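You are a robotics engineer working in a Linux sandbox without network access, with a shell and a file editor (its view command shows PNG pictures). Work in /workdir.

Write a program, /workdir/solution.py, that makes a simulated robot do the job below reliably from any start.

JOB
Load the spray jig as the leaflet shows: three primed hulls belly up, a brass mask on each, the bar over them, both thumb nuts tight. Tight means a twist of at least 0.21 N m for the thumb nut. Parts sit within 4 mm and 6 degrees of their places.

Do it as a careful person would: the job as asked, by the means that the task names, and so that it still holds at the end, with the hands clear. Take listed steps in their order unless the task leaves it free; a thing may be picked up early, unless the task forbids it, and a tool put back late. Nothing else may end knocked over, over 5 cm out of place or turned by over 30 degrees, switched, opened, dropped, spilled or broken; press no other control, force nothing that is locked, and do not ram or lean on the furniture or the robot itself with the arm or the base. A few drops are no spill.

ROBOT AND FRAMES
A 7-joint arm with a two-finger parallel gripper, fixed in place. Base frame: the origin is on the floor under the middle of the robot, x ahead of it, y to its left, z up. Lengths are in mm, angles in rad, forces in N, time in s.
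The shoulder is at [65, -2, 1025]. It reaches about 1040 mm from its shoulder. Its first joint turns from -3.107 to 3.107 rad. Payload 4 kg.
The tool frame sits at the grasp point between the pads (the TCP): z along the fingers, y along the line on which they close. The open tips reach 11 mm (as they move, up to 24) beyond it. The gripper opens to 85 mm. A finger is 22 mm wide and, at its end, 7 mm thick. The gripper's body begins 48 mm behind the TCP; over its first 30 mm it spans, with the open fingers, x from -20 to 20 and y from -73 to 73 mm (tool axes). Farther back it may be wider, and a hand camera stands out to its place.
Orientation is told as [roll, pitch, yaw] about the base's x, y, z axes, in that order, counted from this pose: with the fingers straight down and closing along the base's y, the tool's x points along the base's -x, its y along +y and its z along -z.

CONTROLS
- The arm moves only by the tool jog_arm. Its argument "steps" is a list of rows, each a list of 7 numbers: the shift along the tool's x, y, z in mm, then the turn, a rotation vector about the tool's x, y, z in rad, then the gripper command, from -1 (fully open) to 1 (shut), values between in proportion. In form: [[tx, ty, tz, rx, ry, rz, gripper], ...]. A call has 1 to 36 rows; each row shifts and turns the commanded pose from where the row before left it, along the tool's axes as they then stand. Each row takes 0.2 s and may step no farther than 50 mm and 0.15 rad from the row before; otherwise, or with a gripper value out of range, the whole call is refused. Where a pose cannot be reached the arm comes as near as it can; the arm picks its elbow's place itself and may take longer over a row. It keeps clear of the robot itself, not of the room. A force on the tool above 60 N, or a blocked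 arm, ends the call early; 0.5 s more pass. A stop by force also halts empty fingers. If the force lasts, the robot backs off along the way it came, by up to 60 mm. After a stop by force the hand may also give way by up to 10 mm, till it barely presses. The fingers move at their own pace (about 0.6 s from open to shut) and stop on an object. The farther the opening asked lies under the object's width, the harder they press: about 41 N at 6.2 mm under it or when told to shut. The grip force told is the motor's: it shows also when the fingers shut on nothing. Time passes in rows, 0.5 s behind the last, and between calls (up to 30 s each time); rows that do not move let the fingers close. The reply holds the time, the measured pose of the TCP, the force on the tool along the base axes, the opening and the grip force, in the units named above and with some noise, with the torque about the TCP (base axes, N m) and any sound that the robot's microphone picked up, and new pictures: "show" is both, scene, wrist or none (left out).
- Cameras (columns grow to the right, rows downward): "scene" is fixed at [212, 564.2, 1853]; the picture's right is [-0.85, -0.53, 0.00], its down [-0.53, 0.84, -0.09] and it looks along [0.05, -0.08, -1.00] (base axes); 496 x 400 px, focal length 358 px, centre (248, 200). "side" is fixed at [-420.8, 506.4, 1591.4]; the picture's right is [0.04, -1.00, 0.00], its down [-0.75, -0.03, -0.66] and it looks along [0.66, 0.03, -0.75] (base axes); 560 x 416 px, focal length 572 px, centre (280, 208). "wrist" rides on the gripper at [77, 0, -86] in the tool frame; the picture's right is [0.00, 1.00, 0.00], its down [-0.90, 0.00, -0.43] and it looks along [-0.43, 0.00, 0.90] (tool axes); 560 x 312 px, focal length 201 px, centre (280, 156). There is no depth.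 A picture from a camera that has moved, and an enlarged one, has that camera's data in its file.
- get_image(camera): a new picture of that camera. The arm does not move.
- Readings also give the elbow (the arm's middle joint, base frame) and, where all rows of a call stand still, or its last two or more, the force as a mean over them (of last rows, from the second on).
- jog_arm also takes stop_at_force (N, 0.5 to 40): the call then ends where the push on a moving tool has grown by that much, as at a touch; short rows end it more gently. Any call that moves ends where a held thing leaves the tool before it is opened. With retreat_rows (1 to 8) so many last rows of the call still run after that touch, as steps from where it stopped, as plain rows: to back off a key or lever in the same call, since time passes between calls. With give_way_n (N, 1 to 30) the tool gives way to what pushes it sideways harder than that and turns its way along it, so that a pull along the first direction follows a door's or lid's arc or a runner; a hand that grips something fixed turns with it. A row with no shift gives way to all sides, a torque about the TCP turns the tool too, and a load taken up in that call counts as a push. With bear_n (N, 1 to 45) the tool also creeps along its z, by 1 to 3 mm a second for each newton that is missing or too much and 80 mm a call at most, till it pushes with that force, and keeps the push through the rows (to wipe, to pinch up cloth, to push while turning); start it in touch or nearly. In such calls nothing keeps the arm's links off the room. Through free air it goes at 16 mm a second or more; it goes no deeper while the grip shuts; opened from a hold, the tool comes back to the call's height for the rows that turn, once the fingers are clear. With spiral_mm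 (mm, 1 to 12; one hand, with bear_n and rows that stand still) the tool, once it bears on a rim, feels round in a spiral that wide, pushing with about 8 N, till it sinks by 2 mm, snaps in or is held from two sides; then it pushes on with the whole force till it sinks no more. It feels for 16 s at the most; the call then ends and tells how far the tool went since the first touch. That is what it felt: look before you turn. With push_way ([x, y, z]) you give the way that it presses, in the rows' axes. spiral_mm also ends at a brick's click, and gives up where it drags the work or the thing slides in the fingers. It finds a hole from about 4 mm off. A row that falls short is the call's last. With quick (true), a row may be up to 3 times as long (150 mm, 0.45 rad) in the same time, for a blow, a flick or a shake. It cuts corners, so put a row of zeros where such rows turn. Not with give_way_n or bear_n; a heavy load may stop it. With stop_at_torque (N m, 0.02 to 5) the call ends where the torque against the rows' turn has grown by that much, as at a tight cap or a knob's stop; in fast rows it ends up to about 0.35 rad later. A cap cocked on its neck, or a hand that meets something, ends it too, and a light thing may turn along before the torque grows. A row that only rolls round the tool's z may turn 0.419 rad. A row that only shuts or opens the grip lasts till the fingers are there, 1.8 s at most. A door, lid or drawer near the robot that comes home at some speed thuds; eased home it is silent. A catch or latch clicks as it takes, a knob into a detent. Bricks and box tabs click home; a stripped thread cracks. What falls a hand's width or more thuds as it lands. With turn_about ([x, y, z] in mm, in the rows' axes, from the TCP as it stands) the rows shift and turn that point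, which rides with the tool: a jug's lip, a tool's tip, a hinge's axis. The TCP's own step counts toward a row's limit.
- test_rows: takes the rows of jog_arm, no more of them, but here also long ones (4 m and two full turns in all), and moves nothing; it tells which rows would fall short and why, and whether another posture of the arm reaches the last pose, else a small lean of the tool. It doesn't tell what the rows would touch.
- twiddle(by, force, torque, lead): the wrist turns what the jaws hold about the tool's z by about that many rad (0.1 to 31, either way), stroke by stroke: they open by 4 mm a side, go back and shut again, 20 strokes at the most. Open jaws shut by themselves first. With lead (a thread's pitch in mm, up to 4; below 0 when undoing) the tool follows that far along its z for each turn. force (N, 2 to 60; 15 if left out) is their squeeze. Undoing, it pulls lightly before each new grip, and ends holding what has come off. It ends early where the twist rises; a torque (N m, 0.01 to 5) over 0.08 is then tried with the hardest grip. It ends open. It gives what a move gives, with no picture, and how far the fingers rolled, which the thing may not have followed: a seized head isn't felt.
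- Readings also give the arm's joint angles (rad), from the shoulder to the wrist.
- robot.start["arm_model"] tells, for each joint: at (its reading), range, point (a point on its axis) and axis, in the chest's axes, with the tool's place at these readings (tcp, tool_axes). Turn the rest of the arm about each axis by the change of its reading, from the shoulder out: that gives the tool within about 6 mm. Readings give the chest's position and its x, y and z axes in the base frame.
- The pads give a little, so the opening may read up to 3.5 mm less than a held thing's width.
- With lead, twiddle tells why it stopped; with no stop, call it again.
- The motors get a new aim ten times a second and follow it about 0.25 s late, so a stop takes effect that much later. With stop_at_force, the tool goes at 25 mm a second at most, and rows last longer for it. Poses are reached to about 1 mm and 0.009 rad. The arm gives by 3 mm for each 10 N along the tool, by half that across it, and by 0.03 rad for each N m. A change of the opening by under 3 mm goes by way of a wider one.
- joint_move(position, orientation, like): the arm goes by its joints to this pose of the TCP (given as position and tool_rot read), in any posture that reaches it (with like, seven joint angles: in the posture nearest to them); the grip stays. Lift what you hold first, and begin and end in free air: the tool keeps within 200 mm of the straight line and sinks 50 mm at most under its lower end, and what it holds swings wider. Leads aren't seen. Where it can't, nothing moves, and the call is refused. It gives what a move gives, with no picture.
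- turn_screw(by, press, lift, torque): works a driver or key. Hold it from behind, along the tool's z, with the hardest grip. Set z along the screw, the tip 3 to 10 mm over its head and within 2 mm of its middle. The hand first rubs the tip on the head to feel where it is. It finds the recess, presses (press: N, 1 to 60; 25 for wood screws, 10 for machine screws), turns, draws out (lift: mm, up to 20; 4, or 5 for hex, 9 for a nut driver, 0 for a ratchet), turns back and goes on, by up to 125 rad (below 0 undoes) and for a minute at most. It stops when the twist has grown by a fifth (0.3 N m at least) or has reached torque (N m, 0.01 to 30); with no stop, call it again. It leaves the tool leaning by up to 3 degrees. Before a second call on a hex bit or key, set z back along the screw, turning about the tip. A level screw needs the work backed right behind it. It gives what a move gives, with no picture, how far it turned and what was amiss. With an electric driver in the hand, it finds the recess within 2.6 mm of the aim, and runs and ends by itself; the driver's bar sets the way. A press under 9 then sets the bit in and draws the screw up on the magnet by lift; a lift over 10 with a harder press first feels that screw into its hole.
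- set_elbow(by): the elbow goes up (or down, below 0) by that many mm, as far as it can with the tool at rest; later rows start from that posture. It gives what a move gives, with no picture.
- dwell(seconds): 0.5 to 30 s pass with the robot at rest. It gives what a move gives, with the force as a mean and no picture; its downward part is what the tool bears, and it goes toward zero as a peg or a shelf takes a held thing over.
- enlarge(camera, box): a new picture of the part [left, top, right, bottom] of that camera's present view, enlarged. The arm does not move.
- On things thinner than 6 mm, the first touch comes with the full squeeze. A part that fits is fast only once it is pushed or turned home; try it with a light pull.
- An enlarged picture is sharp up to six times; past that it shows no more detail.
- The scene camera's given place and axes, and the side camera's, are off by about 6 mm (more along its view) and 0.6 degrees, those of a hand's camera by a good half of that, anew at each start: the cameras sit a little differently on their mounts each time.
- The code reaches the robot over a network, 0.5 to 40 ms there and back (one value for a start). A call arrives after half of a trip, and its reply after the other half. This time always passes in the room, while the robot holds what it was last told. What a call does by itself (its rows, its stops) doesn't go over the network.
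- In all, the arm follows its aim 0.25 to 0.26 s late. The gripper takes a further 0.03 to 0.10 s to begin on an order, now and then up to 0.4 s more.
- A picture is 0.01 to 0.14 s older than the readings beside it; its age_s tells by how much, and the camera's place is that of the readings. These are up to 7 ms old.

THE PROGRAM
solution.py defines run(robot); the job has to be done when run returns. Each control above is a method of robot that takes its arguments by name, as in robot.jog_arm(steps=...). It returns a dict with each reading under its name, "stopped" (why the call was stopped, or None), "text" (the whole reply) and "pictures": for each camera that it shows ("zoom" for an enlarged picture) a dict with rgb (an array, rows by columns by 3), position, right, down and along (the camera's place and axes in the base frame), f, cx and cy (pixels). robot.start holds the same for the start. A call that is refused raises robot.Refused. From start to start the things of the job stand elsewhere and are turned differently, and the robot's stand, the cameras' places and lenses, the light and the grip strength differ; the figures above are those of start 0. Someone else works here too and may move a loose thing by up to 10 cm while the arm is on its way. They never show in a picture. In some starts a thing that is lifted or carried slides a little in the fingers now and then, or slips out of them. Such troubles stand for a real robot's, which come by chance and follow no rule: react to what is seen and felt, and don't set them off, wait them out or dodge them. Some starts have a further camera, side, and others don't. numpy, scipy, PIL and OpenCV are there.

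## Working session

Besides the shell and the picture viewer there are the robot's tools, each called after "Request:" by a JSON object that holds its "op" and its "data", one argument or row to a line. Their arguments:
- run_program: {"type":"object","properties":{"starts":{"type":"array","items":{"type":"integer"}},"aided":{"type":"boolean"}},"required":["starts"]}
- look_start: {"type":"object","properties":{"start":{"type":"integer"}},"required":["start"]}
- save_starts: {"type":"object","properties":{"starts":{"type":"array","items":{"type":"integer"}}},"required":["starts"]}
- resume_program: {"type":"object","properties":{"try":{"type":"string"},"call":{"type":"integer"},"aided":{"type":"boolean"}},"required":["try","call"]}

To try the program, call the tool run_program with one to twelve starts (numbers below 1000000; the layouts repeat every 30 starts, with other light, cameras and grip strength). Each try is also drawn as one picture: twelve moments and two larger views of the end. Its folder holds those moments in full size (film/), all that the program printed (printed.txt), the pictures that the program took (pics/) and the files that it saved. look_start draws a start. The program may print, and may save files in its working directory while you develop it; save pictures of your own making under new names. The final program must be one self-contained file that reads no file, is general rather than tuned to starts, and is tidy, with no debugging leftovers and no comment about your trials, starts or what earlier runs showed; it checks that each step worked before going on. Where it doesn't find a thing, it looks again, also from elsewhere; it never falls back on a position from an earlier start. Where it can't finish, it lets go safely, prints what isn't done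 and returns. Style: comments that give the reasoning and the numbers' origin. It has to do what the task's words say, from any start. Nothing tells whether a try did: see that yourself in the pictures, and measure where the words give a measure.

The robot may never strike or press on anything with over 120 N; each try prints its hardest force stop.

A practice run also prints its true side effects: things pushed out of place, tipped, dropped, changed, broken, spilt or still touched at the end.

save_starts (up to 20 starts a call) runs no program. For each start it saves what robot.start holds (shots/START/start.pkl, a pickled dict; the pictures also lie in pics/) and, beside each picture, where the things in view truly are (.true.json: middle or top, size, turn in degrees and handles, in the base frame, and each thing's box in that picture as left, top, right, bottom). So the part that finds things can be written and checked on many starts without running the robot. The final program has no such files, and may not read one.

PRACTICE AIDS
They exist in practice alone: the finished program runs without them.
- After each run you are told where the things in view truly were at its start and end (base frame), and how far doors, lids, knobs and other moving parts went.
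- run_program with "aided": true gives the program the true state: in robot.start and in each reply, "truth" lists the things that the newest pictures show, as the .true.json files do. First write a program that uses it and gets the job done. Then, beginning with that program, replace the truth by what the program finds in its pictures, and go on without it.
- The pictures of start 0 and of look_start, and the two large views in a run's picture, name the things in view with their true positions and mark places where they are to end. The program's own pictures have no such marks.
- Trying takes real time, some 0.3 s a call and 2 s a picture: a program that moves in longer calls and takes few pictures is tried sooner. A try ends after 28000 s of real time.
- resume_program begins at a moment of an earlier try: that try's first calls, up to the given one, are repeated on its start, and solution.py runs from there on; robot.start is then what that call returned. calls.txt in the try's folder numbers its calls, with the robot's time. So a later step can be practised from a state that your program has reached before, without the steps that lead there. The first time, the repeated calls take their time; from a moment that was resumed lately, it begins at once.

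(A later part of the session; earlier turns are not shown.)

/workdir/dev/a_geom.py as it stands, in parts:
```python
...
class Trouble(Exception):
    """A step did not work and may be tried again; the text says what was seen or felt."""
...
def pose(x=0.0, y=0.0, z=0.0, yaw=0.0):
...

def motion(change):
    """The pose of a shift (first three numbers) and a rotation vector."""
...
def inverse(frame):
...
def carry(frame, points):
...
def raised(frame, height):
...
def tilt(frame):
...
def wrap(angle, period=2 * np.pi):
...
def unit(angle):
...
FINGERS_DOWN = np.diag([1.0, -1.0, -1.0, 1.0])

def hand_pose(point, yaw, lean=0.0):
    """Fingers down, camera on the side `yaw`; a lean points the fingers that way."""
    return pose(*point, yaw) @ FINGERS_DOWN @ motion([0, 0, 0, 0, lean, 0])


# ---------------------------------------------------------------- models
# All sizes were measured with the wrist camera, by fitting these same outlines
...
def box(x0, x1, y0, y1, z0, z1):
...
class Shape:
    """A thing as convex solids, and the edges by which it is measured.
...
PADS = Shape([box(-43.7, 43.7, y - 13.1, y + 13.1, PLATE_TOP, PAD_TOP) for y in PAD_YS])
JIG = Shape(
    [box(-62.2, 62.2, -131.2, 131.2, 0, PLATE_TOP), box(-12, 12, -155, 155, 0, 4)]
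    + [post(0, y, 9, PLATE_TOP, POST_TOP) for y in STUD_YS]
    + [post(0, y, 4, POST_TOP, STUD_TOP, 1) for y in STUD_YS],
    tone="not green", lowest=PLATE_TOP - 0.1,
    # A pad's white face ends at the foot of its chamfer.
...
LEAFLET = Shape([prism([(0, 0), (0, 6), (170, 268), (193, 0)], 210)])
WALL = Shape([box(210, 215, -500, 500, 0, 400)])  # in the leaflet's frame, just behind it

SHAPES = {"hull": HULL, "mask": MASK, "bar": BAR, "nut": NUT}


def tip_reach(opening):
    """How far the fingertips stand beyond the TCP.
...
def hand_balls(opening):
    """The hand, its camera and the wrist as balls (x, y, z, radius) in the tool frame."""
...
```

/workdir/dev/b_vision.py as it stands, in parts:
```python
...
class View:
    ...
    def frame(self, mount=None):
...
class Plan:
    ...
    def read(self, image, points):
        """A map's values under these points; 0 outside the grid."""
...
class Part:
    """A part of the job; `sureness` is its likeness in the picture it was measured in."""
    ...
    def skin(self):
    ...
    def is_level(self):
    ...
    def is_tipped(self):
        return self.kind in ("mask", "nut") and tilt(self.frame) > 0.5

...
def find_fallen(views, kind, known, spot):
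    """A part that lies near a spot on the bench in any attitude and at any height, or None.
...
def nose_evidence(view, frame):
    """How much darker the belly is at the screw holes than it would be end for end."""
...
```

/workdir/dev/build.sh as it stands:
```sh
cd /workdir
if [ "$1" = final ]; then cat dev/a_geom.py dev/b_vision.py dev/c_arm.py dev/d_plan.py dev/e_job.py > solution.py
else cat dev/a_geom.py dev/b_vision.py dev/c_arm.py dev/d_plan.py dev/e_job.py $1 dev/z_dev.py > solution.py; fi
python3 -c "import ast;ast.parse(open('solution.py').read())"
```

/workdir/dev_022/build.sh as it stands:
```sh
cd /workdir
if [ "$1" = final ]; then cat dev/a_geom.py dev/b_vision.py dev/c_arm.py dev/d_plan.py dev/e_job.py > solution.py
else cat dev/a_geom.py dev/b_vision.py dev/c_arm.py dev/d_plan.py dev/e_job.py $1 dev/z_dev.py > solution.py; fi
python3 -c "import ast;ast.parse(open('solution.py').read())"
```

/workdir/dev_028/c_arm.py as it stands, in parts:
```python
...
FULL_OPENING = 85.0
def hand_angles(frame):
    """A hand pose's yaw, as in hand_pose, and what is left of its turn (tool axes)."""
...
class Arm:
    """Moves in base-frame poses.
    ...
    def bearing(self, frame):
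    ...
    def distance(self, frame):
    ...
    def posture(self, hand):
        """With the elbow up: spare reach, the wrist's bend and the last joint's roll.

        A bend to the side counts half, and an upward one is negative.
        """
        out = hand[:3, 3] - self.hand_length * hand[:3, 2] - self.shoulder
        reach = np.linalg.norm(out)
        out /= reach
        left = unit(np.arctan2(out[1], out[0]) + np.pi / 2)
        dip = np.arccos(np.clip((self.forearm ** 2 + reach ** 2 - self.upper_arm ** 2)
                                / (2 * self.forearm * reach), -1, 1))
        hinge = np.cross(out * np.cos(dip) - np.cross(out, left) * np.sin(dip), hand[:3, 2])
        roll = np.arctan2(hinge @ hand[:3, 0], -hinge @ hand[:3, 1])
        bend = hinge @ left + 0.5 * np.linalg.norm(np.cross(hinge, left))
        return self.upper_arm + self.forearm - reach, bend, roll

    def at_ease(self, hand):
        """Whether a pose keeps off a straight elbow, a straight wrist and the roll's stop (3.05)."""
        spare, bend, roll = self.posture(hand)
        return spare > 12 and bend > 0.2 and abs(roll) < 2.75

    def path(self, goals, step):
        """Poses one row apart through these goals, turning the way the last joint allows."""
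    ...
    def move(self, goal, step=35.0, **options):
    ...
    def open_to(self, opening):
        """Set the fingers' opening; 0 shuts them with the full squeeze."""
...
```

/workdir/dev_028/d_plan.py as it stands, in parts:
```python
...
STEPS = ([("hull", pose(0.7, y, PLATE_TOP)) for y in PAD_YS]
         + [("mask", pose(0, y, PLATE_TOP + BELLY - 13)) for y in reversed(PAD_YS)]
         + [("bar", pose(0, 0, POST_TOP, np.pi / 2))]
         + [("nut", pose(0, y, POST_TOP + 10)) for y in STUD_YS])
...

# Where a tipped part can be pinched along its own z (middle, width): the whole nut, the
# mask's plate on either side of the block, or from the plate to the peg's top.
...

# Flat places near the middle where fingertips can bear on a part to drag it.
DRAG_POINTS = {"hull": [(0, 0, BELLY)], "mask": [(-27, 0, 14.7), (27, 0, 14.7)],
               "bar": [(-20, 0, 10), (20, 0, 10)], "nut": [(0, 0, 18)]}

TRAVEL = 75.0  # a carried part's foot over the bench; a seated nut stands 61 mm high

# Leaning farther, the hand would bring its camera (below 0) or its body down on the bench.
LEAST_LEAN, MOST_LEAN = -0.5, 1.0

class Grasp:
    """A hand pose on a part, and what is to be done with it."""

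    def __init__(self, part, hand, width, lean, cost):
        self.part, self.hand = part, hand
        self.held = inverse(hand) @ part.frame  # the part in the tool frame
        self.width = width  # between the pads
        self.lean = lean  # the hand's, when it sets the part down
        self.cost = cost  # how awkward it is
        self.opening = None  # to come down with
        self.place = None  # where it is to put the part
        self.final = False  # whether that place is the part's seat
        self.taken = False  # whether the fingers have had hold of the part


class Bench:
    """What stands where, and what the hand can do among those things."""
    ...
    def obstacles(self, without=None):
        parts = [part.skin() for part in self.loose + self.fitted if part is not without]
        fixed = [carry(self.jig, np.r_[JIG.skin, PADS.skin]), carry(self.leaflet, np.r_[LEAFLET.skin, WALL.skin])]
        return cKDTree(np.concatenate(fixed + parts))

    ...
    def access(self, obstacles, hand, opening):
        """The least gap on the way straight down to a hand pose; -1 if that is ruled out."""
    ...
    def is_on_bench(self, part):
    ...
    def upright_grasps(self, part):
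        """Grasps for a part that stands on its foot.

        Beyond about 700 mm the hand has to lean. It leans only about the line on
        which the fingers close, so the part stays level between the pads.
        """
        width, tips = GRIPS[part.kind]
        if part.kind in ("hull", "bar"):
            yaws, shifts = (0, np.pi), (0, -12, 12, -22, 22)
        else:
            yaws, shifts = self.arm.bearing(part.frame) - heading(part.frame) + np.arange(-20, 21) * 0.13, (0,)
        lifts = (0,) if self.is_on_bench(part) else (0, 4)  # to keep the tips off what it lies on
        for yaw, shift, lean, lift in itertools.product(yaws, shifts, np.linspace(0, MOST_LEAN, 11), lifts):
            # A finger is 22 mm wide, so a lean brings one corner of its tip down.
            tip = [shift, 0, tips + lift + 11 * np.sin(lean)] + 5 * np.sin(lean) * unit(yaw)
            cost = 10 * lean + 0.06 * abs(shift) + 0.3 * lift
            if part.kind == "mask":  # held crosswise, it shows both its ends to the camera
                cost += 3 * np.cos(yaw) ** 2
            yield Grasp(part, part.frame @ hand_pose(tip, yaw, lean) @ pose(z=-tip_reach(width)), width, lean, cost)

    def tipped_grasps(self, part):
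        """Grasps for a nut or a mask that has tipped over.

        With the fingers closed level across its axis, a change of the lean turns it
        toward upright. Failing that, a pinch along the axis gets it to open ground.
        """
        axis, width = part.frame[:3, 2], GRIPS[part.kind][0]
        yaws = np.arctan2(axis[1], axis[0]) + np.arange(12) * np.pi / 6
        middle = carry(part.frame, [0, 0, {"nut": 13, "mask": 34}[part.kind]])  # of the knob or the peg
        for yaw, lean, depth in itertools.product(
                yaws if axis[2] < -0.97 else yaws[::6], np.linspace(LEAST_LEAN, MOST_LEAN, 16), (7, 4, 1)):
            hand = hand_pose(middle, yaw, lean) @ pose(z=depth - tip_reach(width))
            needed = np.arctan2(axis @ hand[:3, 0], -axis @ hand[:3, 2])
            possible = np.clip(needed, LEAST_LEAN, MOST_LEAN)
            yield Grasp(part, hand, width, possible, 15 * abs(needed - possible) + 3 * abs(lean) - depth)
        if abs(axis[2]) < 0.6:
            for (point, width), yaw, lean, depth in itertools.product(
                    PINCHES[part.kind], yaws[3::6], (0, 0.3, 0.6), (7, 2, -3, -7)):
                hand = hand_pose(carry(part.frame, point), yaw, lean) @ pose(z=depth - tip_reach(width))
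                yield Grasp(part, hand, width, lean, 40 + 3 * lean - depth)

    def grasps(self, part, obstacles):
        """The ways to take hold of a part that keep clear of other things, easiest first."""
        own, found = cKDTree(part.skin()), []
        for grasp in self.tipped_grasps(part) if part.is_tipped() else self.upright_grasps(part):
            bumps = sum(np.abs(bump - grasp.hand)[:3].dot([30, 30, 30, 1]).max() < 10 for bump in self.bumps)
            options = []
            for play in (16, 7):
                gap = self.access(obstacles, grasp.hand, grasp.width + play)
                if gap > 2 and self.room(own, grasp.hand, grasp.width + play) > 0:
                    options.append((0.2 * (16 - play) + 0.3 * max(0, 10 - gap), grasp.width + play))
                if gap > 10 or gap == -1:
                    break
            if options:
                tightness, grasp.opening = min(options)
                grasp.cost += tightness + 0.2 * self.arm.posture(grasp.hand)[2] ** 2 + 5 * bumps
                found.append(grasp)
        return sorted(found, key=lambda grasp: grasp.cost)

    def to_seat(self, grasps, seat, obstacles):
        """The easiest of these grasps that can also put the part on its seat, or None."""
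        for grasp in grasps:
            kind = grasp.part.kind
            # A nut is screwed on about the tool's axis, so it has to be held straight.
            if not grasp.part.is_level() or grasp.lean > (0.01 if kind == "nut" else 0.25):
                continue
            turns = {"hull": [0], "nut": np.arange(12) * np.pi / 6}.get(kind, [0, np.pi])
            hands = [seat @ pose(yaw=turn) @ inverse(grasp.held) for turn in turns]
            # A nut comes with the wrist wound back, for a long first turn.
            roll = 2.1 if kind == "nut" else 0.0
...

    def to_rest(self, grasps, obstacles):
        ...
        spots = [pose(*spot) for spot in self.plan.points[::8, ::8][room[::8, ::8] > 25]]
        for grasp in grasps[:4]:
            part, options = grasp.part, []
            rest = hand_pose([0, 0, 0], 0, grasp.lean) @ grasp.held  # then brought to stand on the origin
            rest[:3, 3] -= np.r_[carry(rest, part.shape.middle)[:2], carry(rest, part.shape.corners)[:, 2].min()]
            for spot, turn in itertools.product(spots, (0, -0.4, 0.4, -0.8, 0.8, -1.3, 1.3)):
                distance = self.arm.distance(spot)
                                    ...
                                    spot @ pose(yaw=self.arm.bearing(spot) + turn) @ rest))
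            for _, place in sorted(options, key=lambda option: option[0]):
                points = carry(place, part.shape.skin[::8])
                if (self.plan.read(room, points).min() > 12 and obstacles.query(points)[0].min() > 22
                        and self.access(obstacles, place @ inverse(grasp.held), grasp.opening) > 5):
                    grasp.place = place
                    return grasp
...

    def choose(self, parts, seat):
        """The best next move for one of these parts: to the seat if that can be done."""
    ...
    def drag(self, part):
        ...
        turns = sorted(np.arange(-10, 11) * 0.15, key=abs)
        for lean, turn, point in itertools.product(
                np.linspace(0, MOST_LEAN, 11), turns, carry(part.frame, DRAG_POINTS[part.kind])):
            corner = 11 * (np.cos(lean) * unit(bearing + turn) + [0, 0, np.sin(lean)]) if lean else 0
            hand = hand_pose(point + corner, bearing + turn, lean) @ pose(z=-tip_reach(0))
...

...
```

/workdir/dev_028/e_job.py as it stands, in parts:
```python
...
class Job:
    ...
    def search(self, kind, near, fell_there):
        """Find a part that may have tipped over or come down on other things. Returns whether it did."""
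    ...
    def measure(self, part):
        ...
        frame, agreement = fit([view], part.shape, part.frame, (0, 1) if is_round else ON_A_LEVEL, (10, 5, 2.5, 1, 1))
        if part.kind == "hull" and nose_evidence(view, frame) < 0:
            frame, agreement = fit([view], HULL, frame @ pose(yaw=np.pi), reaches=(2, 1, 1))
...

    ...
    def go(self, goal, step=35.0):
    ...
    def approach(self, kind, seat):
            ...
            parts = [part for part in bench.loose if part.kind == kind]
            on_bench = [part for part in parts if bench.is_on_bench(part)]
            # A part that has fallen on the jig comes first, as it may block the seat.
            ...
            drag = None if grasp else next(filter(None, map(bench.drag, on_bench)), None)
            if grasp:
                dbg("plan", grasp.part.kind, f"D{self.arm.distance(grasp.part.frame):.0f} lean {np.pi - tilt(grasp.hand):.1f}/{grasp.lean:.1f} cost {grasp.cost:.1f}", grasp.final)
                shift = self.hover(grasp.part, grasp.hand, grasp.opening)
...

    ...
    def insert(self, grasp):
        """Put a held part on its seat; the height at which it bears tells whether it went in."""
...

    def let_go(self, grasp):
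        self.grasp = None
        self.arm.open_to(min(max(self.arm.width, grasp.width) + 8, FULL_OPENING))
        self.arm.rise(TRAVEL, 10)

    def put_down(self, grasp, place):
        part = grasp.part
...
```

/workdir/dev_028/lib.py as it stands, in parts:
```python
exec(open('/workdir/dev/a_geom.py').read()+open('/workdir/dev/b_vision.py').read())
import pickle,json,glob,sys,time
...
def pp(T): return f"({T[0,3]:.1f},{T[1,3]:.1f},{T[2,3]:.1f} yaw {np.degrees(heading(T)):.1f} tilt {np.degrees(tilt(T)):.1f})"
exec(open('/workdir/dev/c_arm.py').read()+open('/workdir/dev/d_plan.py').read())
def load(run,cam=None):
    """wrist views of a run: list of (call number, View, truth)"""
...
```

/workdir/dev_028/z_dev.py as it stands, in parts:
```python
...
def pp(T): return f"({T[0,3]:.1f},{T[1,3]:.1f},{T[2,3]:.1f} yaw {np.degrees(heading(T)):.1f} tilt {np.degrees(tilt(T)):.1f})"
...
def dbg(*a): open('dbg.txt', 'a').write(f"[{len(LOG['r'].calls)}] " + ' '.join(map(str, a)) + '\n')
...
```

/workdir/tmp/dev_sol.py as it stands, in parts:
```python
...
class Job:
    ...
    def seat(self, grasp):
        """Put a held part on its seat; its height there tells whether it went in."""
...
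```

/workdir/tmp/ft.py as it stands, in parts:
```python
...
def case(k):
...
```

```bash
cd /workdir && grep -h "^112" tmp/p0.txt tmp/p1.txt; python3 - <<'E'
def sub(path, pairs):
    s=open(path).read()
    for old,new in pairs:
        if isinstance(old,tuple): old=s[s.index(old[0]):s.index(old[1])]
        assert s.count(old)==1,(path,old,s.count(old))
        s=s.replace(old,new)
    open(path,'w').write(s)
sub('dev/a_geom.py',[(('def hand_pose(','# ---------------------------------------------------------------- models'),
'''def hand_pose(point, yaw, lean=0.0, bank=0.0):
    """Fingers down, camera on the side `yaw`.

    A lean points the fingers toward that side; a bank tips the line on which they close.
    """
    out = pose(*point, yaw) @ FINGERS_DOWN
    out[:3, :3] = out[:3, :3] @ Rotation.from_euler("XY", [bank, lean]).as_matrix()
    return out


''')])
sub('dev/b_vision.py',[('return self.kind in ("mask", "nut") and tilt(self.frame) > 0.5','return tilt(self.frame) > 0.5')])
sub('dev/c_arm.py',[
('''        hinge = np.cross(out * np.cos(dip) - np.cross(out, left) * np.sin(dip), hand[:3, 2])
''','''        forearm = out * np.cos(dip) - np.cross(out, left) * np.sin(dip)
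        hinge = np.cross(forearm, hand[:3, 2])
'''),
('''        bend = hinge @ left + 0.5 * np.linalg.norm(np.cross(hinge, left))
''','''        bend = np.arctan2(hinge @ left + 0.5 * np.linalg.norm(np.cross(hinge, left)), forearm @ hand[:3, 2])
'''),
('''a straight wrist and the roll's stop (3.05)."""''','''a straight wrist and the stops at 2.04 and 3.05."""'''),
('bend > 0.2 and abs','0.2 < bend < 1.9 and abs')])
sub('dev/d_plan.py',[
(('# Where a tipped part can be pinched','# Flat places near'),
'''# Where a tipped part can be pinched: the point, the part's axis along which the fingers
# close, and the width. None stands for any line across the round peg or knob. A hull
# is taken near an end or by the upper track, which leaves the hand room to turn it.
PINCHES = {
    "hull": [((36, 0, 7), 1, 40.7), ((-36, 0, 7), 1, 40.7), ((0, 15, 9), 2, 18.1), ((0, -15, 9), 2, 18.1)],
    "mask": [((0, 0, 34), None, 11.6), ((42, 0, 12), 1, 26.8), ((-42, 0, 12), 1, 26.8),
             ((32, 0, 13.8), 2, 1.7), ((-32, 0, 13.8), 2, 1.7), ((0, 0, 28), 2, 30.3)],
    "bar": [((0, 8, 5), 2, 10.0), ((0, -8, 5), 2, 10.0)],
    "nut": [((0, 0, 13), None, 27.8), ((0, 0, 9), 2, 18.0)]}

'''),
(('# Leaning farther','class Grasp'),
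'''# Leaning or banking farther, the hand would bring its body down on the bench.
LEANS, BANKS = np.linspace(-1, 1, 21), np.linspace(-0.6, 0.6, 13)
ATTITUDES = np.array([hand_pose([0, 0, 0], 0, lean, bank) for lean in LEANS for bank in BANKS])


'''),
('def __init__(self, part, hand, width, lean, cost):','def __init__(self, part, hand, width, cost):'),
('''        self.lean = lean  # the hand's, when it sets the part down
''',''),
('''        self.opening = None  # to come down with
''','''        self.attitude = None  # the hand's when it sets the part down, at yaw 0
        self.opening = None  # to come down with
'''),
('itertools.product(yaws, shifts, np.linspace(0, MOST_LEAN, 11), lifts)','itertools.product(yaws, shifts, LEANS[LEANS >= 0], lifts)'),
('''            yield Grasp(part, part.frame @ hand_pose(tip, yaw, lean) @ pose(z=-tip_reach(width)), width, lean, cost)
''','''            grasp = Grasp(part, part.frame @ hand_pose(tip, yaw, lean) @ pose(z=-tip_reach(width)), width, cost)
            grasp.attitude = hand_pose([0, 0, 0], 0, lean)
            yield grasp
'''),
(('    def tipped_grasps(','    def grasps('),
'''    def tipped_grasps(self, part):
        """Grasps for a part that has tipped over, each with the attitude that rights it best.

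        A part that is let go most of the way up settles on its foot; else it is taken again.
        """
        axis, ups = part.frame[:3, 2], ATTITUDES[:, 2, :3]
        across = np.arctan2(axis[1], axis[0]) + np.pi / 2 + np.arange(6 if axis[2] < -0.97 else 1) * np.pi / 6
        for point, along, width in PINCHES[part.kind]:
            balls = hand_balls(width + 16)
            lowest = np.min(ups @ balls[:, :3].T - balls[:, 3], axis=1)
            lines = [unit(angle) for angle in across] if along is None else [part.frame[:3, along]]
            for line, sign, lean, depth in itertools.product(lines, (1, -1), LEANS, (7, 4, 1, -3, -7)):
                x, y, z = sign * line
                if abs(z) > 0.75 or (depth < 0 and along != 2):  # only flat faces are held by the tips' ends
                    continue
                hand = hand_pose(carry(part.frame, point), np.arctan2(x, -y), lean, -np.arcsin(z))
                grasp = Grasp(part, hand @ pose(z=depth - tip_reach(width)), width, 3 * abs(lean) - depth)
                feet = np.min(ups @ carry(grasp.held, part.shape.corners).T, axis=1)
                costs = (15 * np.arccos(np.clip(ups @ grasp.held[:3, 2], -1, 1)) + 3 * np.arccos(-ups[:, 2])
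                         + np.where(lowest > feet + 1, 0, 100))
                grasp.attitude = ATTITUDES[costs.argmin()]
                grasp.cost += costs.min()
                yield grasp

'''),
('''            if not grasp.part.is_level() or grasp.lean > (0.01 if kind == "nut" else 0.25):
''','''            if not grasp.part.is_level() or np.pi - tilt(grasp.hand) > (0.01 if kind == "nut" else 0.25):
'''),
('''        for grasp in grasps[:4]:
''','''        for grasp in grasps[:4] + grasps[4::len(grasps) // 6 + 1]:
'''),
('''            rest = hand_pose([0, 0, 0], 0, grasp.lean) @ grasp.held  # then''','''            rest = grasp.attitude @ grasp.held  # then'''),
('(0, -0.4, 0.4, -0.8, 0.8, -1.3, 1.3)):','(0, -0.4, 0.4, -0.8, 0.8, -1.3, 1.3, -1.8, 1.8)):'),
('''            for _, place in sorted(options, key=lambda option: option[0]):
                points = carry(place, part.shape.skin[::8])
                if (self.plan.read(room, points).min() > 12 and obstacles.query(points)[0].min() > 22
                        and self.access(obstacles, place @ inverse(grasp.held), grasp.opening) > 5):
''','''            # What is let go aslant needs room to settle, and the fingers room to draw back from under it.
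            spread = np.ptp(carry(rest, part.shape.corners)[:, 2]) / 4 if tilt(rest) > 0.3 else 0
            backs = (0, DRAW_BACK) if part.is_tipped() else (0,)
            for _, place in sorted(options, key=lambda option: option[0]):
                points, hand = carry(place, part.shape.skin[::8]), place @ inverse(grasp.held)
                if (self.plan.read(room, points).min() > 12 + spread and obstacles.query(points)[0].min() > 22 + spread
                        and all(self.access(obstacles, hand @ pose(z=-back), grasp.opening) > 5 for back in backs)):
'''),
('''TRAVEL = 75.0  # a carried part's foot over the bench; a seated nut stands 61 mm high
''','''TRAVEL = 75.0  # a carried part's foot over the bench; a seated nut stands 61 mm high
DRAW_BACK = 30.0  # along the fingers, from a part that was righted; more than they overlap it
'''),
('''        for lean, turn, point in itertools.product(
                np.linspace(0, MOST_LEAN, 11), turns, carry(part.frame, DRAG_POINTS[part.kind])):
''','''        for lean, turn, point in itertools.product(LEANS[LEANS >= 0], turns, carry(part.frame, DRAG_POINTS[part.kind])):
'''),
])
sub('dev/e_job.py',[
('if part.kind == "hull" and nose_evidence(view, frame) < 0:','if part.kind == "hull" and not part.is_tipped() and nose_evidence(view, frame) < 0:'),
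(('            on_bench = [part for part in parts if bench.is_on_bench(part)]','            if grasp:\n                dbg("plan"'),
'''            # A part that has fallen comes first, as it may block the seat.
            parts = [part for part in parts if not bench.is_on_bench(part)] or parts
            grasp = bench.choose(parts, seat)
            drag = None if grasp else next(filter(None, map(bench.drag, filter(bench.is_on_bench, parts))), None)
'''),
('/{grasp.lean:.1f} cost','/{np.pi - tilt(grasp.attitude):.1f} left {tilt(grasp.attitude @ grasp.held):.1f} w{grasp.width} cost'),
('''    def let_go(self, grasp):
        self.grasp = None
        self.arm.open_to(min(max(self.arm.width, grasp.width) + 8, FULL_OPENING))
''','''    def let_go(self, grasp):
        self.grasp = None
        self.arm.open_to(min(max(self.arm.width, grasp.width) + 8, FULL_OPENING))
        if grasp.part.is_tipped():
            self.arm.move(self.arm.pose @ pose(z=-DRAW_BACK), 4, stop_at_force=6)
'''),
])
E
python3 -c "
import numpy as np; print(np.linspace(-1,1,21)[10], np.linspace(-.6,.6,13)[6])"
cat > tmp/fp.py <<'E'
import sys,re; sys.path.insert(0,'tmp')
from ft import *
class R: pass
def bench_for(run,known):
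    txt=open(f'runs/{run}/dbg.txt').read()
    j=[float(x) for x in re.search(r'jig \((\S+),(\S+),(\S+) yaw (\S+)',txt).groups()]; J=pose(*j[:3],np.radians(j[3]))
    l=[float(x) for x in re.search(r'leaflet \((\S+),(\S+),(\S+) yaw (\S+)',txt).groups()]
    r=R(); r.start=pickle.load(open(f'runs/{run}/log.pkl','rb'))[0]; arm=Arm(r)
    B=Bench(arm,J,J@pose(*l[:3],np.radians(l[3]))); B.loose=list(known)
    L=carry(inverse(J),B.plan.points); B.bare=(L[...,0]>-150)&(L[...,0]<300)&(L[...,1]>-370)&(L[...,1]<380)&~((abs(L[...,0])<63)&(abs(L[...,1])<132))&~((L[...,0]>118)&(abs(L[...,1]-l[1])<210))
    return B
if __name__=='__main__':
    fn='tmp/fposes.pkl'; P=pickle.load(open(fn,'rb')) if os.path.exists(fn) else {}
    for k in map(int,sys.argv[1:]):
        run,n,kind,spot,known,views,tr=case(k)
        if k not in P: P[k]=find_fallen(views,kind,known,spot).frame; pickle.dump(P,open(fn,'wb'))
        p=Part(kind,P[k]); B=bench_for(run,known); B.loose.append(p); t0=time.time()
        g=B.choose([p],B.jig@pose(0,0,12))
        print(k,kind,pp(inverse(B.jig)@p.frame),g and f"w{g.width} lean {np.pi-tilt(g.hand):.1f}/{np.pi-tilt(g.attitude):.1f} left {tilt(g.attitude@g.held):.2f} cost {g.cost:.0f} to {pp(inverse(B.jig)@g.place)}",f'{time.time()-t0:.0f}s',flush=True)
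E
timeout 570 python3 tmp/fp.py 15 22 23 28 69 70 73 77 80 91 92 93 100 101 111 112
```

```text
112 nut s0.96 e0.9 t52/49  12s
0.0 0.0
15 mask (-65.9,-98.2,14.6 yaw 97.9 tilt 89.8) w11.6 lean 0.8/0.8 left 0.03 cost -2 to (-99.3,-160.0,0.4 yaw -88.8 tilt 1.9) 7s
22 nut (97.1,-316.9,18.3 yaw -136.7 tilt 179.7) w27.8 lean 0.5/1.0 left 1.64 cost 29 to (-39.4,-251.0,15.1 yaw -1.1 tilt 94.2) 1s
23 nut (-29.1,-240.5,14.1 yaw -88.3 tilt 88.7) w27.8 lean 0.2/1.0 left 0.35 cost 2 to (-43.1,-240.0,3.0 yaw -79.4 tilt 19.9) 1s
28 mask (-113.7,-169.6,19.7 yaw 65.0 tilt 109.7) w11.6 lean 0.7/1.0 left 0.22 cost 7 to (-41.3,-184.4,2.9 yaw 163.8 tilt 12.3) 4s
69 mask (-55.5,-20.1,29.2 yaw -167.1 tilt 85.2) w1.7 lean 0.1/0.6 left 0.97 cost 10 to (-65.9,196.9,23.1 yaw -151.2 tilt 55.6) 6s
70 mask (-2.8,45.9,24.3 yaw 178.1 tilt 64.3) w11.6 lean 0.1/1.0 left 0.02 cost 2 to (-40.4,220.2,0.3 yaw -113.6 tilt 1.3) 9s
73 mask (-60.9,-30.2,32.9 yaw 8.5 tilt 112.0) w1.7 lean 0.4/0.6 left 0.97 cost 10 to (-65.9,196.9,20.3 yaw 26.5 tilt 55.6) 8s
77 mask (-35.4,-306.8,16.1 yaw -136.1 tilt 92.1) w11.6 lean 0.4/1.0 left 0.21 cost 3 to (-59.6,-295.6,3.0 yaw 173.8 tilt 11.9) 4s
80 mask (2.2,10.7,24.8 yaw 2.2 tilt 71.3) w11.6 lean 0.2/1.0 left 0.04 cost 6 to (59.1,220.3,0.6 yaw -107.9 tilt 2.6) 9s
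91 nut (-31.3,-296.5,18.8 yaw -6.8 tilt 179.6) w27.8 lean 0.6/1.0 left 1.54 cost 27 to (17.3,-291.4,13.6 yaw 13.0 tilt 88.0) 2s
92 hull (4.7,-49.6,33.6 yaw 4.0 tilt 172.1) w40.7 lean 0.5/1.0 left 1.65 cost 25 to (11.5,262.9,48.9 yaw -19.0 tilt 94.3) 3s
93 hull (-37.0,-30.7,33.4 yaw 12.7 tilt 90.8) w18.1 lean 0.0/0.6 left 0.97 cost 9 to (-43.6,266.6,16.9 yaw 29.5 tilt 55.6) 4s
100 mask (-47.7,-112.2,32.0 yaw 12.2 tilt 109.0) w1.7 lean 0.3/0.6 left 0.97 cost 9 to (-68.4,-215.8,11.4 yaw -27.7 tilt 55.6) 5s
101 mask (-109.0,-159.5,15.0 yaw 156.4 tilt 90.2) w11.6 lean 0.5/1.0 left 0.07 cost -1 to (-61.1,-201.2,1.0 yaw 136.9 tilt 4.2) 3s
111 nut (-134.1,-195.6,19.3 yaw -23.0 tilt 179.5) w27.8 lean 0.6/1.0 left 1.54 cost 27 to (-62.8,-208.5,13.6 yaw -14.9 tilt 88.1) 2s
112 nut (15.1,-170.6,7.8 yaw -154.0 tilt 51.7) w27.8 lean 0.2/0.7 left 0.00 cost -2 to (-100.0,-180.0,0.0 yaw -177.4 tilt 0.1) 1s
```

```bash
cd /workdir && cat > tmp/fq.py <<'E'
import sys; sys.path.insert(0,'tmp')
from fp import *
run,n,kind,spot,known,views,tr=case(92); B=bench_for(run,known)
for kind,flip,z in (('hull',np.pi,18.1),):
  for xy in ((-20,270),(60,-260)):
    for turn in (0,0.5,1.0,1.57):
        B.loose=[]
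        S=B.jig@pose(*xy); F=pose(*S[:3,3],B.arm.bearing(S)+turn)@pose(z=z)@motion([0,0,0,flip,0,0]); p=Part(kind,F); B.loose.append(p)
        g=B.choose([p],B.jig@pose(0,0,12))
        def ang(h): return np.round(hand_angles(h)[1][:2],1)
        print(kind,round(B.arm.distance(F)),turn,g and f"w{g.width} {ang(g.hand)} {ang(g.attitude)} left {tilt(g.attitude@g.held):.2f} cost {g.cost:.0f} turn {wrap(hand_angles(g.place@inverse(g.held))[0]-B.arm.bearing(g.place)):.1f}",flush=True)
E
timeout 500 python3 tmp/fq.py
```

```text
hull 594 0 w40.7 [-0.  -0.4] [0. 1.] left 1.74 cost 23 turn -0.8
hull 594 0.5 w40.7 [-0.  -0.5] [0. 1.] left 1.64 cost 22 turn -0.8
hull 594 1.0 w40.7 [ 0.  -0.8] [0. 1.] left 1.34 cost 20 turn -0.8
hull 594 1.57 w40.7 [-0.  -0.8] [0. 1.] left 1.34 cost 19 turn -0.8
hull 643 0 w40.7 [-0.   0.3] [-0.5 -1. ] left 1.79 cost 24 turn 1.3
hull 643 0.5 w40.7 [ 0.  -0.6] [0. 1.] left 1.54 cost 21 turn -0.8
hull 643 1.0 w40.7 [ 0.  -0.8] [0. 1.] left 1.34 cost 19 turn 0.8
hull 643 1.57 w40.7 [ 0.  -0.8] [0. 1.] left 1.34 cost 19 turn 0.8
```

```bash
cd /workdir && cat > tmp/sub.py <<'E'
def sub(path, pairs):
    s=open(path).read()
    for old,new in pairs:
        if isinstance(old,tuple): old=s[s.index(old[0]):s.index(old[1])]
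        assert s.count(old)==1,(path,old,s.count(old))
        s=s.replace(old,new)
    open(path,'w').write(s)
E
python3 - <<'E'
import sys; sys.path.insert(0,'tmp')
from sub import sub
sub('dev/a_geom.py',[('''just behind it
''','''just behind it
# In the jig's frame: fences that keep a low wrist off what stands at the next stations.
NEIGHBOURS = Shape([box(-150, 330, y - 2, y + 2, 0, 100) for y in (-510, 510)])
''')])
sub('dev/d_plan.py',[
(('# Leaning or banking','class Grasp'),
'''# Leaning or banking farther, the hand would bring its camera or its body down on the bench.
OUTWARD_LEANS, LEANS, BANKS = np.linspace(0, 1, 11), np.linspace(-1, 1.4, 25), np.linspace(-0.6, 0.6, 13)
ATTITUDES = np.array([hand_pose([0, 0, 0], 0, lean, bank) for lean in LEANS for bank in BANKS])


'''),
('shifts, LEANS[LEANS >= 0], lifts','shifts, OUTWARD_LEANS, lifts'),
('product(LEANS[LEANS >= 0], turns','product(OUTWARD_LEANS, turns'),
('''                costs = (15 * np.arccos(np.clip(ups @ grasp.held[:3, 2], -1, 1)) + 3 * np.arccos(-ups[:, 2])
                         + np.where(lowest > feet + 1, 0, 100))
''','''                left = np.arccos(np.clip(ups @ grasp.held[:3, 2], -1, 1))
                costs = 15 * np.maximum(left - 0.2, 0) + 3 * np.arccos(-ups[:, 2]) + 100 * (lowest < feet + 6)
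'''),
('''        fixed = [carry(self.jig, np.r_[JIG.skin, PADS.skin]), carry(self.leaflet, np.r_[LEAFLET.skin, WALL.skin])]
''','''        fixed = [carry(self.jig, np.r_[JIG.skin, PADS.skin, NEIGHBOURS.skin]),
                 carry(self.leaflet, np.r_[LEAFLET.skin, WALL.skin])]
'''),
])
E
timeout 500 python3 tmp/fq.py; timeout 570 python3 tmp/fp.py 15 22 23 28 69 70 73 77 80 91 92 93 100 101 111 112
```

```text
hull 594 0 w40.7 [-0.  -0.2] [0.  1.4] left 1.54 cost 18 turn -1.3
hull 594 0.5 w40.7 [ 0.  -0.5] [0.  1.4] left 1.24 cost 15 turn -1.3
hull 594 1.0 w40.7 [-0.  -0.5] [0.  1.4] left 1.24 cost 14 turn -1.3
hull 594 1.57 w40.7 [-0.  -0.8] [0.  1.4] left 0.94 cost 11 turn -1.3
hull 643 0 w40.7 [-0.   0.3] [-0.5 -1. ] left 1.79 cost 21 turn 1.3
hull 643 0.5 w40.7 [ 0.  -0.6] [0.  1.4] left 1.14 cost 13 turn -1.3
hull 643 1.0 w40.7 [ 0.  -0.8] [0.  1.4] left 0.94 cost 11 turn -1.3
hull 643 1.57 w40.7 [ 0.  -0.8] [0.  1.4] left 0.94 cost 11 turn -1.3
15 mask (-65.9,-98.2,14.6 yaw 97.9 tilt 89.8) w11.6 lean 0.8/0.6 left 0.17 cost -3 to (-103.6,-160.1,2.3 yaw -88.8 tilt 9.6) 8s
22 nut (97.1,-316.9,18.3 yaw -136.7 tilt 179.7) w27.8 lean 0.5/0.9 left 1.74 cost 27 to (-19.8,-231.1,16.7 yaw 4.3 tilt 100.0) 1s
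23 nut (-29.1,-240.5,14.1 yaw -88.3 tilt 88.7) w27.8 lean 0.2/0.9 left 0.45 cost 3 to (-39.9,-236.1,3.8 yaw -171.5 tilt 25.6) 1s
28 mask (-113.7,-169.6,19.7 yaw 65.0 tilt 109.7) w11.6 lean 0.4/1.3 left 0.22 cost 1 to (59.6,-275.4,2.9 yaw 5.6 tilt 12.3) 5s
69 mask (-55.5,-20.1,29.2 yaw -167.1 tilt 85.2) w1.7 lean 0.1/0.6 left 0.97 cost 7 to (-65.9,196.9,23.1 yaw -151.2 tilt 55.6) 6s
70 mask (-2.8,45.9,24.3 yaw 178.1 tilt 64.3) w11.6 lean 0.0/1.0 left 0.16 cost 1 to (-79.5,163.4,7.0 yaw -148.5 tilt 9.0) 8s
73 mask (-60.9,-30.2,32.9 yaw 8.5 tilt 112.0) w1.7 lean 0.4/0.6 left 0.97 cost 7 to (-65.9,196.9,20.3 yaw 26.5 tilt 55.6) 9s
77 mask (-35.4,-306.8,16.1 yaw -136.1 tilt 92.1) w11.6 lean 0.1/1.3 left 0.21 cost -3 to (-43.3,203.0,3.0 yaw -132.9 tilt 11.9) 5s
80 mask (2.2,10.7,24.8 yaw 2.2 tilt 71.3) w11.6 lean 0.2/1.3 left 0.14 cost 3 to (-22.2,202.2,2.0 yaw -134.4 tilt 8.3) 11s
91 nut (-31.3,-296.5,18.8 yaw -6.8 tilt 179.6) w27.8 lean 0.6/0.9 left 1.64 cost 25 to (-22.4,-291.4,14.9 yaw 23.9 tilt 93.7) 1s
92 hull (4.7,-49.6,33.6 yaw 4.0 tilt 172.1) w40.7 lean 0.2/1.4 left 1.63 cost 23 to (11.3,262.5,51.8 yaw -101.5 tilt 93.5) 3s
93 hull (-37.0,-30.7,33.4 yaw 12.7 tilt 90.8) w18.1 lean 0.0/0.6 left 0.97 cost 6 to (-43.6,266.6,16.9 yaw 29.5 tilt 55.6) 4s
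100 mask (-47.7,-112.2,32.0 yaw 12.2 tilt 109.0) w1.7 lean 0.3/0.6 left 0.97 cost 6 to (-68.4,-215.8,15.8 yaw -24.4 tilt 55.6) 7s
101 mask (-109.0,-159.5,15.0 yaw 156.4 tilt 90.2) w11.6 lean 0.4/1.0 left 0.17 cost -2 to (-62.6,-202.7,2.4 yaw 136.8 tilt 10.0) 4s
111 nut (-134.1,-195.6,19.3 yaw -23.0 tilt 179.5) w27.8 lean 0.6/0.9 left 1.64 cost 25 to (-81.9,-191.2,15.0 yaw -174.5 tilt 93.8) 2s
112 nut (15.1,-170.6,7.8 yaw -154.0 tilt 51.7) w27.8 lean 0.2/0.4 left 0.30 cost -2 to (2.7,-200.1,2.6 yaw -179.1 tilt 17.3) 1s
```

```bash
cd /workdir && python3 - <<'E'
import sys; sys.path.insert(0,'tmp')
from sub import sub
sub('dev/d_plan.py',[('3 * np.arccos(-ups[:, 2]) + 100 * (lowest < feet + 6)','5 * np.arccos(-ups[:, 2]) ** 2 + 100 * (lowest < feet + 3)')])
E
cat > dev/y_flip.py <<'E'


# ======== development: tip hulls on purpose, then end once the hulls are in
import zlib
_lower = Job.lower
FL = {'n': 0}
def lower(self, grasp, place, entry=None):
    if grasp.final and grasp.part.kind == KIND and FL['n'] == len([p for p in self.bench.fitted if p.kind == KIND]) and FL['n'] < 2:
        FL['n'] += 1
        rng = np.random.default_rng(zlib.crc32(str(self.robot.start['position']).encode()) + FL['n'])
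        arm = self.arm
        start = arm.pose.copy()
        self.go(raised(start, 75), 10)
        over = raised(start, 110)
        over[:2, 3] = carry(self.jig, [rng.uniform(-30, 0), rng.uniform(-60, 60), 0])[:2] if rng.random() < 0.6 else over[:2, 3]
        yaw = arm.bearing(over) + rng.uniform(-0.4, 0.4)
        self.go(hand_pose(over[:3, 3], yaw))
        bank = rng.choice([-1, 1]) * rng.uniform(1.1, 1.4)
        self.go(hand_pose(over[:3, 3], yaw, 0, bank))
        last = arm.pose.copy()
        arm.open_to(70)
        arm.move(arm.pose @ pose(z=-60), 30)
        arm.move(hand_pose(raised(over, 20)[:3, 3], yaw))
        arm.open_to(0)
        dbg('DROP', KIND, round(bank, 2), pp(inverse(self.jig) @ last))
        raise Trouble('dropped')
    return _lower(self, grasp, place, entry)
Job.lower = lower
KIND = 'hull'
STEPS[:] = STEPS[:3]
E
sh dev/build.sh dev/y_flip.py
```

```text
(no output)
```

Request:
{"op": "run_program", "data": {
  "starts": [16,17,20,9],
  "aided": true
}}

```text
start 16: the program ran to its end; ended at 500 s after 255 calls; force stops 0; side effects: none; picture: runs/030_start16/film.png
truly, at the start (base frame, mm): primed hull middle [80.0, 592.0, 749.0], turned -10.0 degrees; brass belly mask middle [484.0, 149.0, 761.0], turned 119.0 degrees; primed hull middle [193.0, 501.0, 749.0], turned 1.0 degrees; brass belly mask middle [590.0, 143.0, 761.0], turned -39.0 degrees; primed hull middle [199.0, 687.0, 749.0], turned 99.0 degrees; brass belly mask middle [717.0, 247.0, 761.0], turned -119.0 degrees; clamp bar middle [317.0, 330.0, 745.0], turned -48.0 degrees; thumb nut middle [307.0, 643.0, 749.0], turned 59.0 degrees; thumb nut middle [581.0, 278.0, 749.0], turned 147.0 degrees
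truly, at the end (base frame, mm): primed hull middle [378.0, 443.0, 761.0], turned 45.0 degrees; brass belly mask middle [484.0, 149.0, 761.0], turned 119.0 degrees; primed hull middle [471.0, 350.0, 761.0], turned 45.0 degrees; brass belly mask middle [590.0, 143.0, 761.0], turned -39.0 degrees; primed hull middle [425.0, 396.0, 761.0], turned 45.0 degrees; brass belly mask middle [717.0, 247.0, 761.0], turned -119.0 degrees; clamp bar middle [317.0, 330.0, 745.0], turned -48.0 degrees; thumb nut middle [307.0, 643.0, 749.0], turned 59.0 degrees; thumb nut middle [581.0, 278.0, 749.0], turned 147.0 degrees; spray jig leaflet middle [595.0, 487.0, 873.0], turned -44.0 degrees
The jig is loaded and both nuts are tight.
cpu 108

start 17: the program ran to its end; ended at 590 s after 295 calls; force stops 0; side effects: none; picture: runs/030_start17/film.png
truly, at the start (base frame, mm): primed hull middle [229.0, 455.0, 749.0], turned 117.0 degrees; brass belly mask middle [549.0, 166.0, 761.0], turned 52.0 degrees; primed hull middle [151.0, 624.0, 749.0], turned 88.0 degrees; brass belly mask middle [497.0, 286.0, 761.0], turned 22.0 degrees; primed hull middle [289.0, 705.0, 749.0], turned 103.0 degrees; brass belly mask middle [695.0, 273.0, 761.0], turned 87.0 degrees; clamp bar middle [351.0, 292.0, 745.0], turned -48.0 degrees; thumb nut middle [283.0, 536.0, 749.0], turned -90.0 degrees; thumb nut middle [598.0, 112.0, 749.0], turned -154.0 degrees; side slide middle [33.0, 681.0, 750.0], turned -40.0 degrees
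truly, at the end (base frame, mm): primed hull middle [424.0, 396.0, 761.0], turned 45.0 degrees; brass belly mask middle [549.0, 166.0, 761.0], turned 52.0 degrees; primed hull middle [472.0, 350.0, 761.0], turned 45.0 degrees; brass belly mask middle [497.0, 286.0, 761.0], turned 22.0 degrees; primed hull middle [378.0, 443.0, 761.0], turned 45.0 degrees; brass belly mask middle [695.0, 273.0, 761.0], turned 87.0 degrees; clamp bar middle [351.0, 292.0, 745.0], turned -48.0 degrees; thumb nut middle [283.0, 536.0, 749.0], turned -90.0 degrees; thumb nut middle [598.0, 112.0, 749.0], turned -154.0 degrees; spray jig leaflet middle [561.0, 540.0, 873.0], turned -50.0 degrees
The jig is loaded and both nuts are tight.
cpu 133

start 20: the program ran to its end; ended at 470 s after 244 calls; force stops 0; side effects: sj hull2 on the floor; picture: runs/030_start20/film.png
truly, at the start (base frame, mm): primed hull middle [132.0, 494.0, 749.0], turned -11.0 degrees; brass belly mask middle [508.0, 71.0, 761.0], turned 140.0 degrees; primed hull middle [261.0, 512.0, 749.0], turned -50.0 degrees; brass belly mask middle [616.0, 124.0, 761.0], turned 150.0 degrees; primed hull middle [257.0, 671.0, 749.0], turned 160.0 degrees; brass belly mask middle [657.0, 203.0, 761.0], turned -54.0 degrees; clamp bar middle [316.0, 270.0, 745.0], turned -55.0 degrees; thumb nut middle [187.0, 633.0, 749.0], turned 81.0 degrees; thumb nut middle [548.0, 205.0, 749.0], turned -80.0 degrees; spray jig leaflet middle [566.0, 492.0, 873.0], turned -45.0 degrees; side slide middle [33.0, 610.0, 750.0], turned -40.0 degrees
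truly, at the end (base frame, mm): primed hull middle [471.0, 278.0, 761.0], turned 45.0 degrees; brass belly mask middle [508.0, 71.0, 761.0], turned 140.0 degrees; primed hull middle [518.0, 15.0, 21.0], turned -141.0 degrees; brass belly mask middle [616.0, 124.0, 761.0], turned 150.0 degrees; primed hull middle [424.0, 325.0, 761.0], turned 45.0 degrees; brass belly mask middle [657.0, 203.0, 761.0], turned -54.0 degrees; clamp bar middle [316.0, 270.0, 745.0], turned -55.0 degrees; thumb nut middle [187.0, 633.0, 749.0], turned 81.0 degrees; thumb nut middle [548.0, 205.0, 749.0], turned -80.0 degrees; spray jig leaflet middle [566.0, 492.0, 873.0], turned -45.0 degrees
Not done: no further hull was found. Still to fit: {'hull': 1}.
cpu 119

start 9: the program ran to its end; ended at 410 s after 209 calls; force stops 0; side effects: none; picture: runs/030_start9/film.png
truly, at the start (base frame, mm): primed hull middle [149.0, 528.0, 749.0], turned -5.0 degrees; brass belly mask middle [594.0, 147.0, 761.0], turned 171.0 degrees; primed hull middle [213.0, 606.0, 749.0], turned -55.0 degrees; brass belly mask middle [585.0, 279.0, 761.0], turned -113.0 degrees; primed hull middle [278.0, 753.0, 749.0], turned 102.0 degrees; brass belly mask middle [825.0, 294.0, 761.0], turned 144.0 degrees; clamp bar middle [288.0, 330.0, 745.0], turned -46.0 degrees; thumb nut middle [252.0, 495.0, 749.0], turned 142.0 degrees; thumb nut middle [522.0, 202.0, 749.0], turned -160.0 degrees; side slide middle [33.0, 681.0, 750.0], turned -40.0 degrees; hull core insert middle [-4.0, 767.0, 756.0], turned 129.0 degrees; side slide middle [129.0, 777.0, 750.0], turned -49.0 degrees
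truly, at the end (base frame, mm): primed hull middle [471.0, 350.0, 761.0], turned 45.0 degrees; brass belly mask middle [594.0, 147.0, 761.0], turned 171.0 degrees; primed hull middle [425.0, 397.0, 761.0], turned 45.0 degrees; brass belly mask middle [585.0, 279.0, 761.0], turned -113.0 degrees; primed hull middle [378.0, 443.0, 761.0], turned 45.0 degrees; brass belly mask middle [825.0, 294.0, 761.0], turned 144.0 degrees; clamp bar middle [288.0, 330.0, 745.0], turned -46.0 degrees; thumb nut middle [252.0, 493.0, 749.0], turned 142.0 degrees; thumb nut middle [522.0, 202.0, 749.0], turned -160.0 degrees; spray jig leaflet middle [579.0, 542.0, 873.0], turned -46.0 degrees
The jig is loaded and both nuts are tight.
cpu 81
```

```bash
cd /workdir && for s in 16 17 20 9; do echo == $s; grep "DROP\|search\|False$\|TROUBLE\|UNFLIP\|cannot" runs/030_start$s/dbg.txt | grep -v dropped | sed 's/np.float64//' | cut -c1-150 | head -24; done
```

```text
== 16
[32] TROUBLE the fingers shut to 0 mm, which is not the hull 0.1 (40.9,354.8,25.1 yaw 53.6 tilt 179.8)
[58] DROP hull 1.12 (-79.0,229.4,137.1 yaw 38.3 tilt 115.8)
[76] search hull 3 [-23.  13.   0.] ('(-92.5,255.4,0.1 yaw 44.3 tilt 3.0)', (0.86), '(-0.7 -0.2 -0.0 yaw -1 tilt 0)')
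[117] DROP hull -1.27 (-9.3,-8.0,135.8 yaw 9.3 tilt 107.1)
[135] search hull 3 [-35.  -4.   0.] ('(-44.4,17.1,33.4 yaw -3.8 tilt 171.8)', (0.89), '(-0.8 0.6 0.4 yaw -0 tilt 172)')
[135] plan hull D495 lean 0.7/0.6 left 1.8 w40.7 cost 22.5 False
[167] search hull 3 [11.  7.  0.] ('(42.4,233.8,18.5 yaw -17.9 tilt 179.6)', (0.8), '(0.3 0.4 0.4 yaw -0 tilt 180)')
[167] plan hull D634 lean 0.8/1.4 left 0.9 w40.7 cost 16.4 False
[200] search hull 3 [0. 0. 0.] ('(-1.2,262.5,-0.2 yaw -46.9 tilt 4.2)', (0.85), '(0.5 -0.8 0.3 yaw -0 tilt 0)')
== 17
[41] DROP hull -1.22 (-19.7,35.7,134.2 yaw 19.7 tilt 110.5)
[59] search hull 3 [ 7. 26.  0.] ('(-0.7,48.5,33.1 yaw 8.5 tilt 172.3)', (0.83), '(-1.1 -0.6 0.1 yaw -0 tilt 172)')
[59] plan hull D542 lean 0.2/1.4 left 1.6 w40.7 cost 26.4 False
[91] search hull 3 [18. -4.  0.] ('(-95.5,358.8,26.0 yaw 162.8 tilt 166.9)', (0.74), '(1.2 -0.6 0.8 yaw 0 tilt 167)')
[99] plan hull D584 lean 0.5/1.4 left 1.0 w40.7 cost 18.4 False
[131] search hull 3 [0. 0. 0.] ('(-108.4,265.8,0.3 yaw -41.6 tilt 2.7)', (0.87), '(-1.2 -0.3 -0.2 yaw -0 tilt 0)')
[169] TROUBLE the fingers shut to 0 mm, which is not the hull 0.0 (-109.6,266.7,25.7 yaw 138.0 tilt 179.8)
[191] DROP hull 1.2 (-4.4,-42.1,135.8 yaw -17.8 tilt 111.2)
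[209] search hull 3 [-41. -70.   0.] ('(-71.7,-71.2,35.4 yaw -27.0 tilt 162.8)', (0.77), '(-1.5 -1.1 -0.3 yaw 0 tilt 161)')
[209] plan hull D469 lean 0.4/1.4 left 1.3 w40.7 cost 22.0 False
[241] search hull 3 [ 23. -12.   0.] ('(-69.6,184.9,0.8 yaw -74.2 tilt 1.3)', (0.83), '(-1.1 -0.5 -0.7 yaw 0 tilt 0)')
== 20
[44] DROP hull 1.13 (-29.8,-45.1,135.0 yaw 8.7 tilt 115.2)
[62] search hull 3 [-383.  316.    0.] None
[74] search hull 3 [0. 0. 0.] None
[118] TROUBLE the arm fell short 40.8 (123.5,363.0,134.6 yaw 40.1 tilt 161.7)
[120] cannot follow 1
[214] search hull 3 [  37. -331.    0.] None
[242] search hull 3 [-252.  387.    0.] None
== 9
[49] DROP hull -1.37 (-93.7,278.6,135.3 yaw 35.9 tilt 101.7)
[67] search hull 3 [135.   4.   0.] ('(1.9,179.7,24.3 yaw -7.0 tilt 169.5)', (0.74), '(-1.3 0.1 0.6 yaw -0 tilt 169)')
[67] plan hull D577 lean 0.5/1.4 left 1.1 w40.7 cost 17.4 False
[100] search hull 3 [0. 0. 0.] ('(62.1,-269.7,0.2 yaw -96.6 tilt 1.5)', (0.89), '(0.0 -0.1 -0.2 yaw -1 tilt 0)')
[140] DROP hull 1.34 (0.3,297.9,135.8 yaw 16.6 tilt 103.3)
[158] search hull 3 [-1.  1.  0.] ('(7.1,305.0,1.2 yaw 13.9 tilt 3.4)', (0.81), '(-1.0 0.2 -1.2 yaw -0 tilt 0)')
```

```bash
cd /workdir && sh dev/build.sh dev/y_drop.py
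```

```text
(no output)
```

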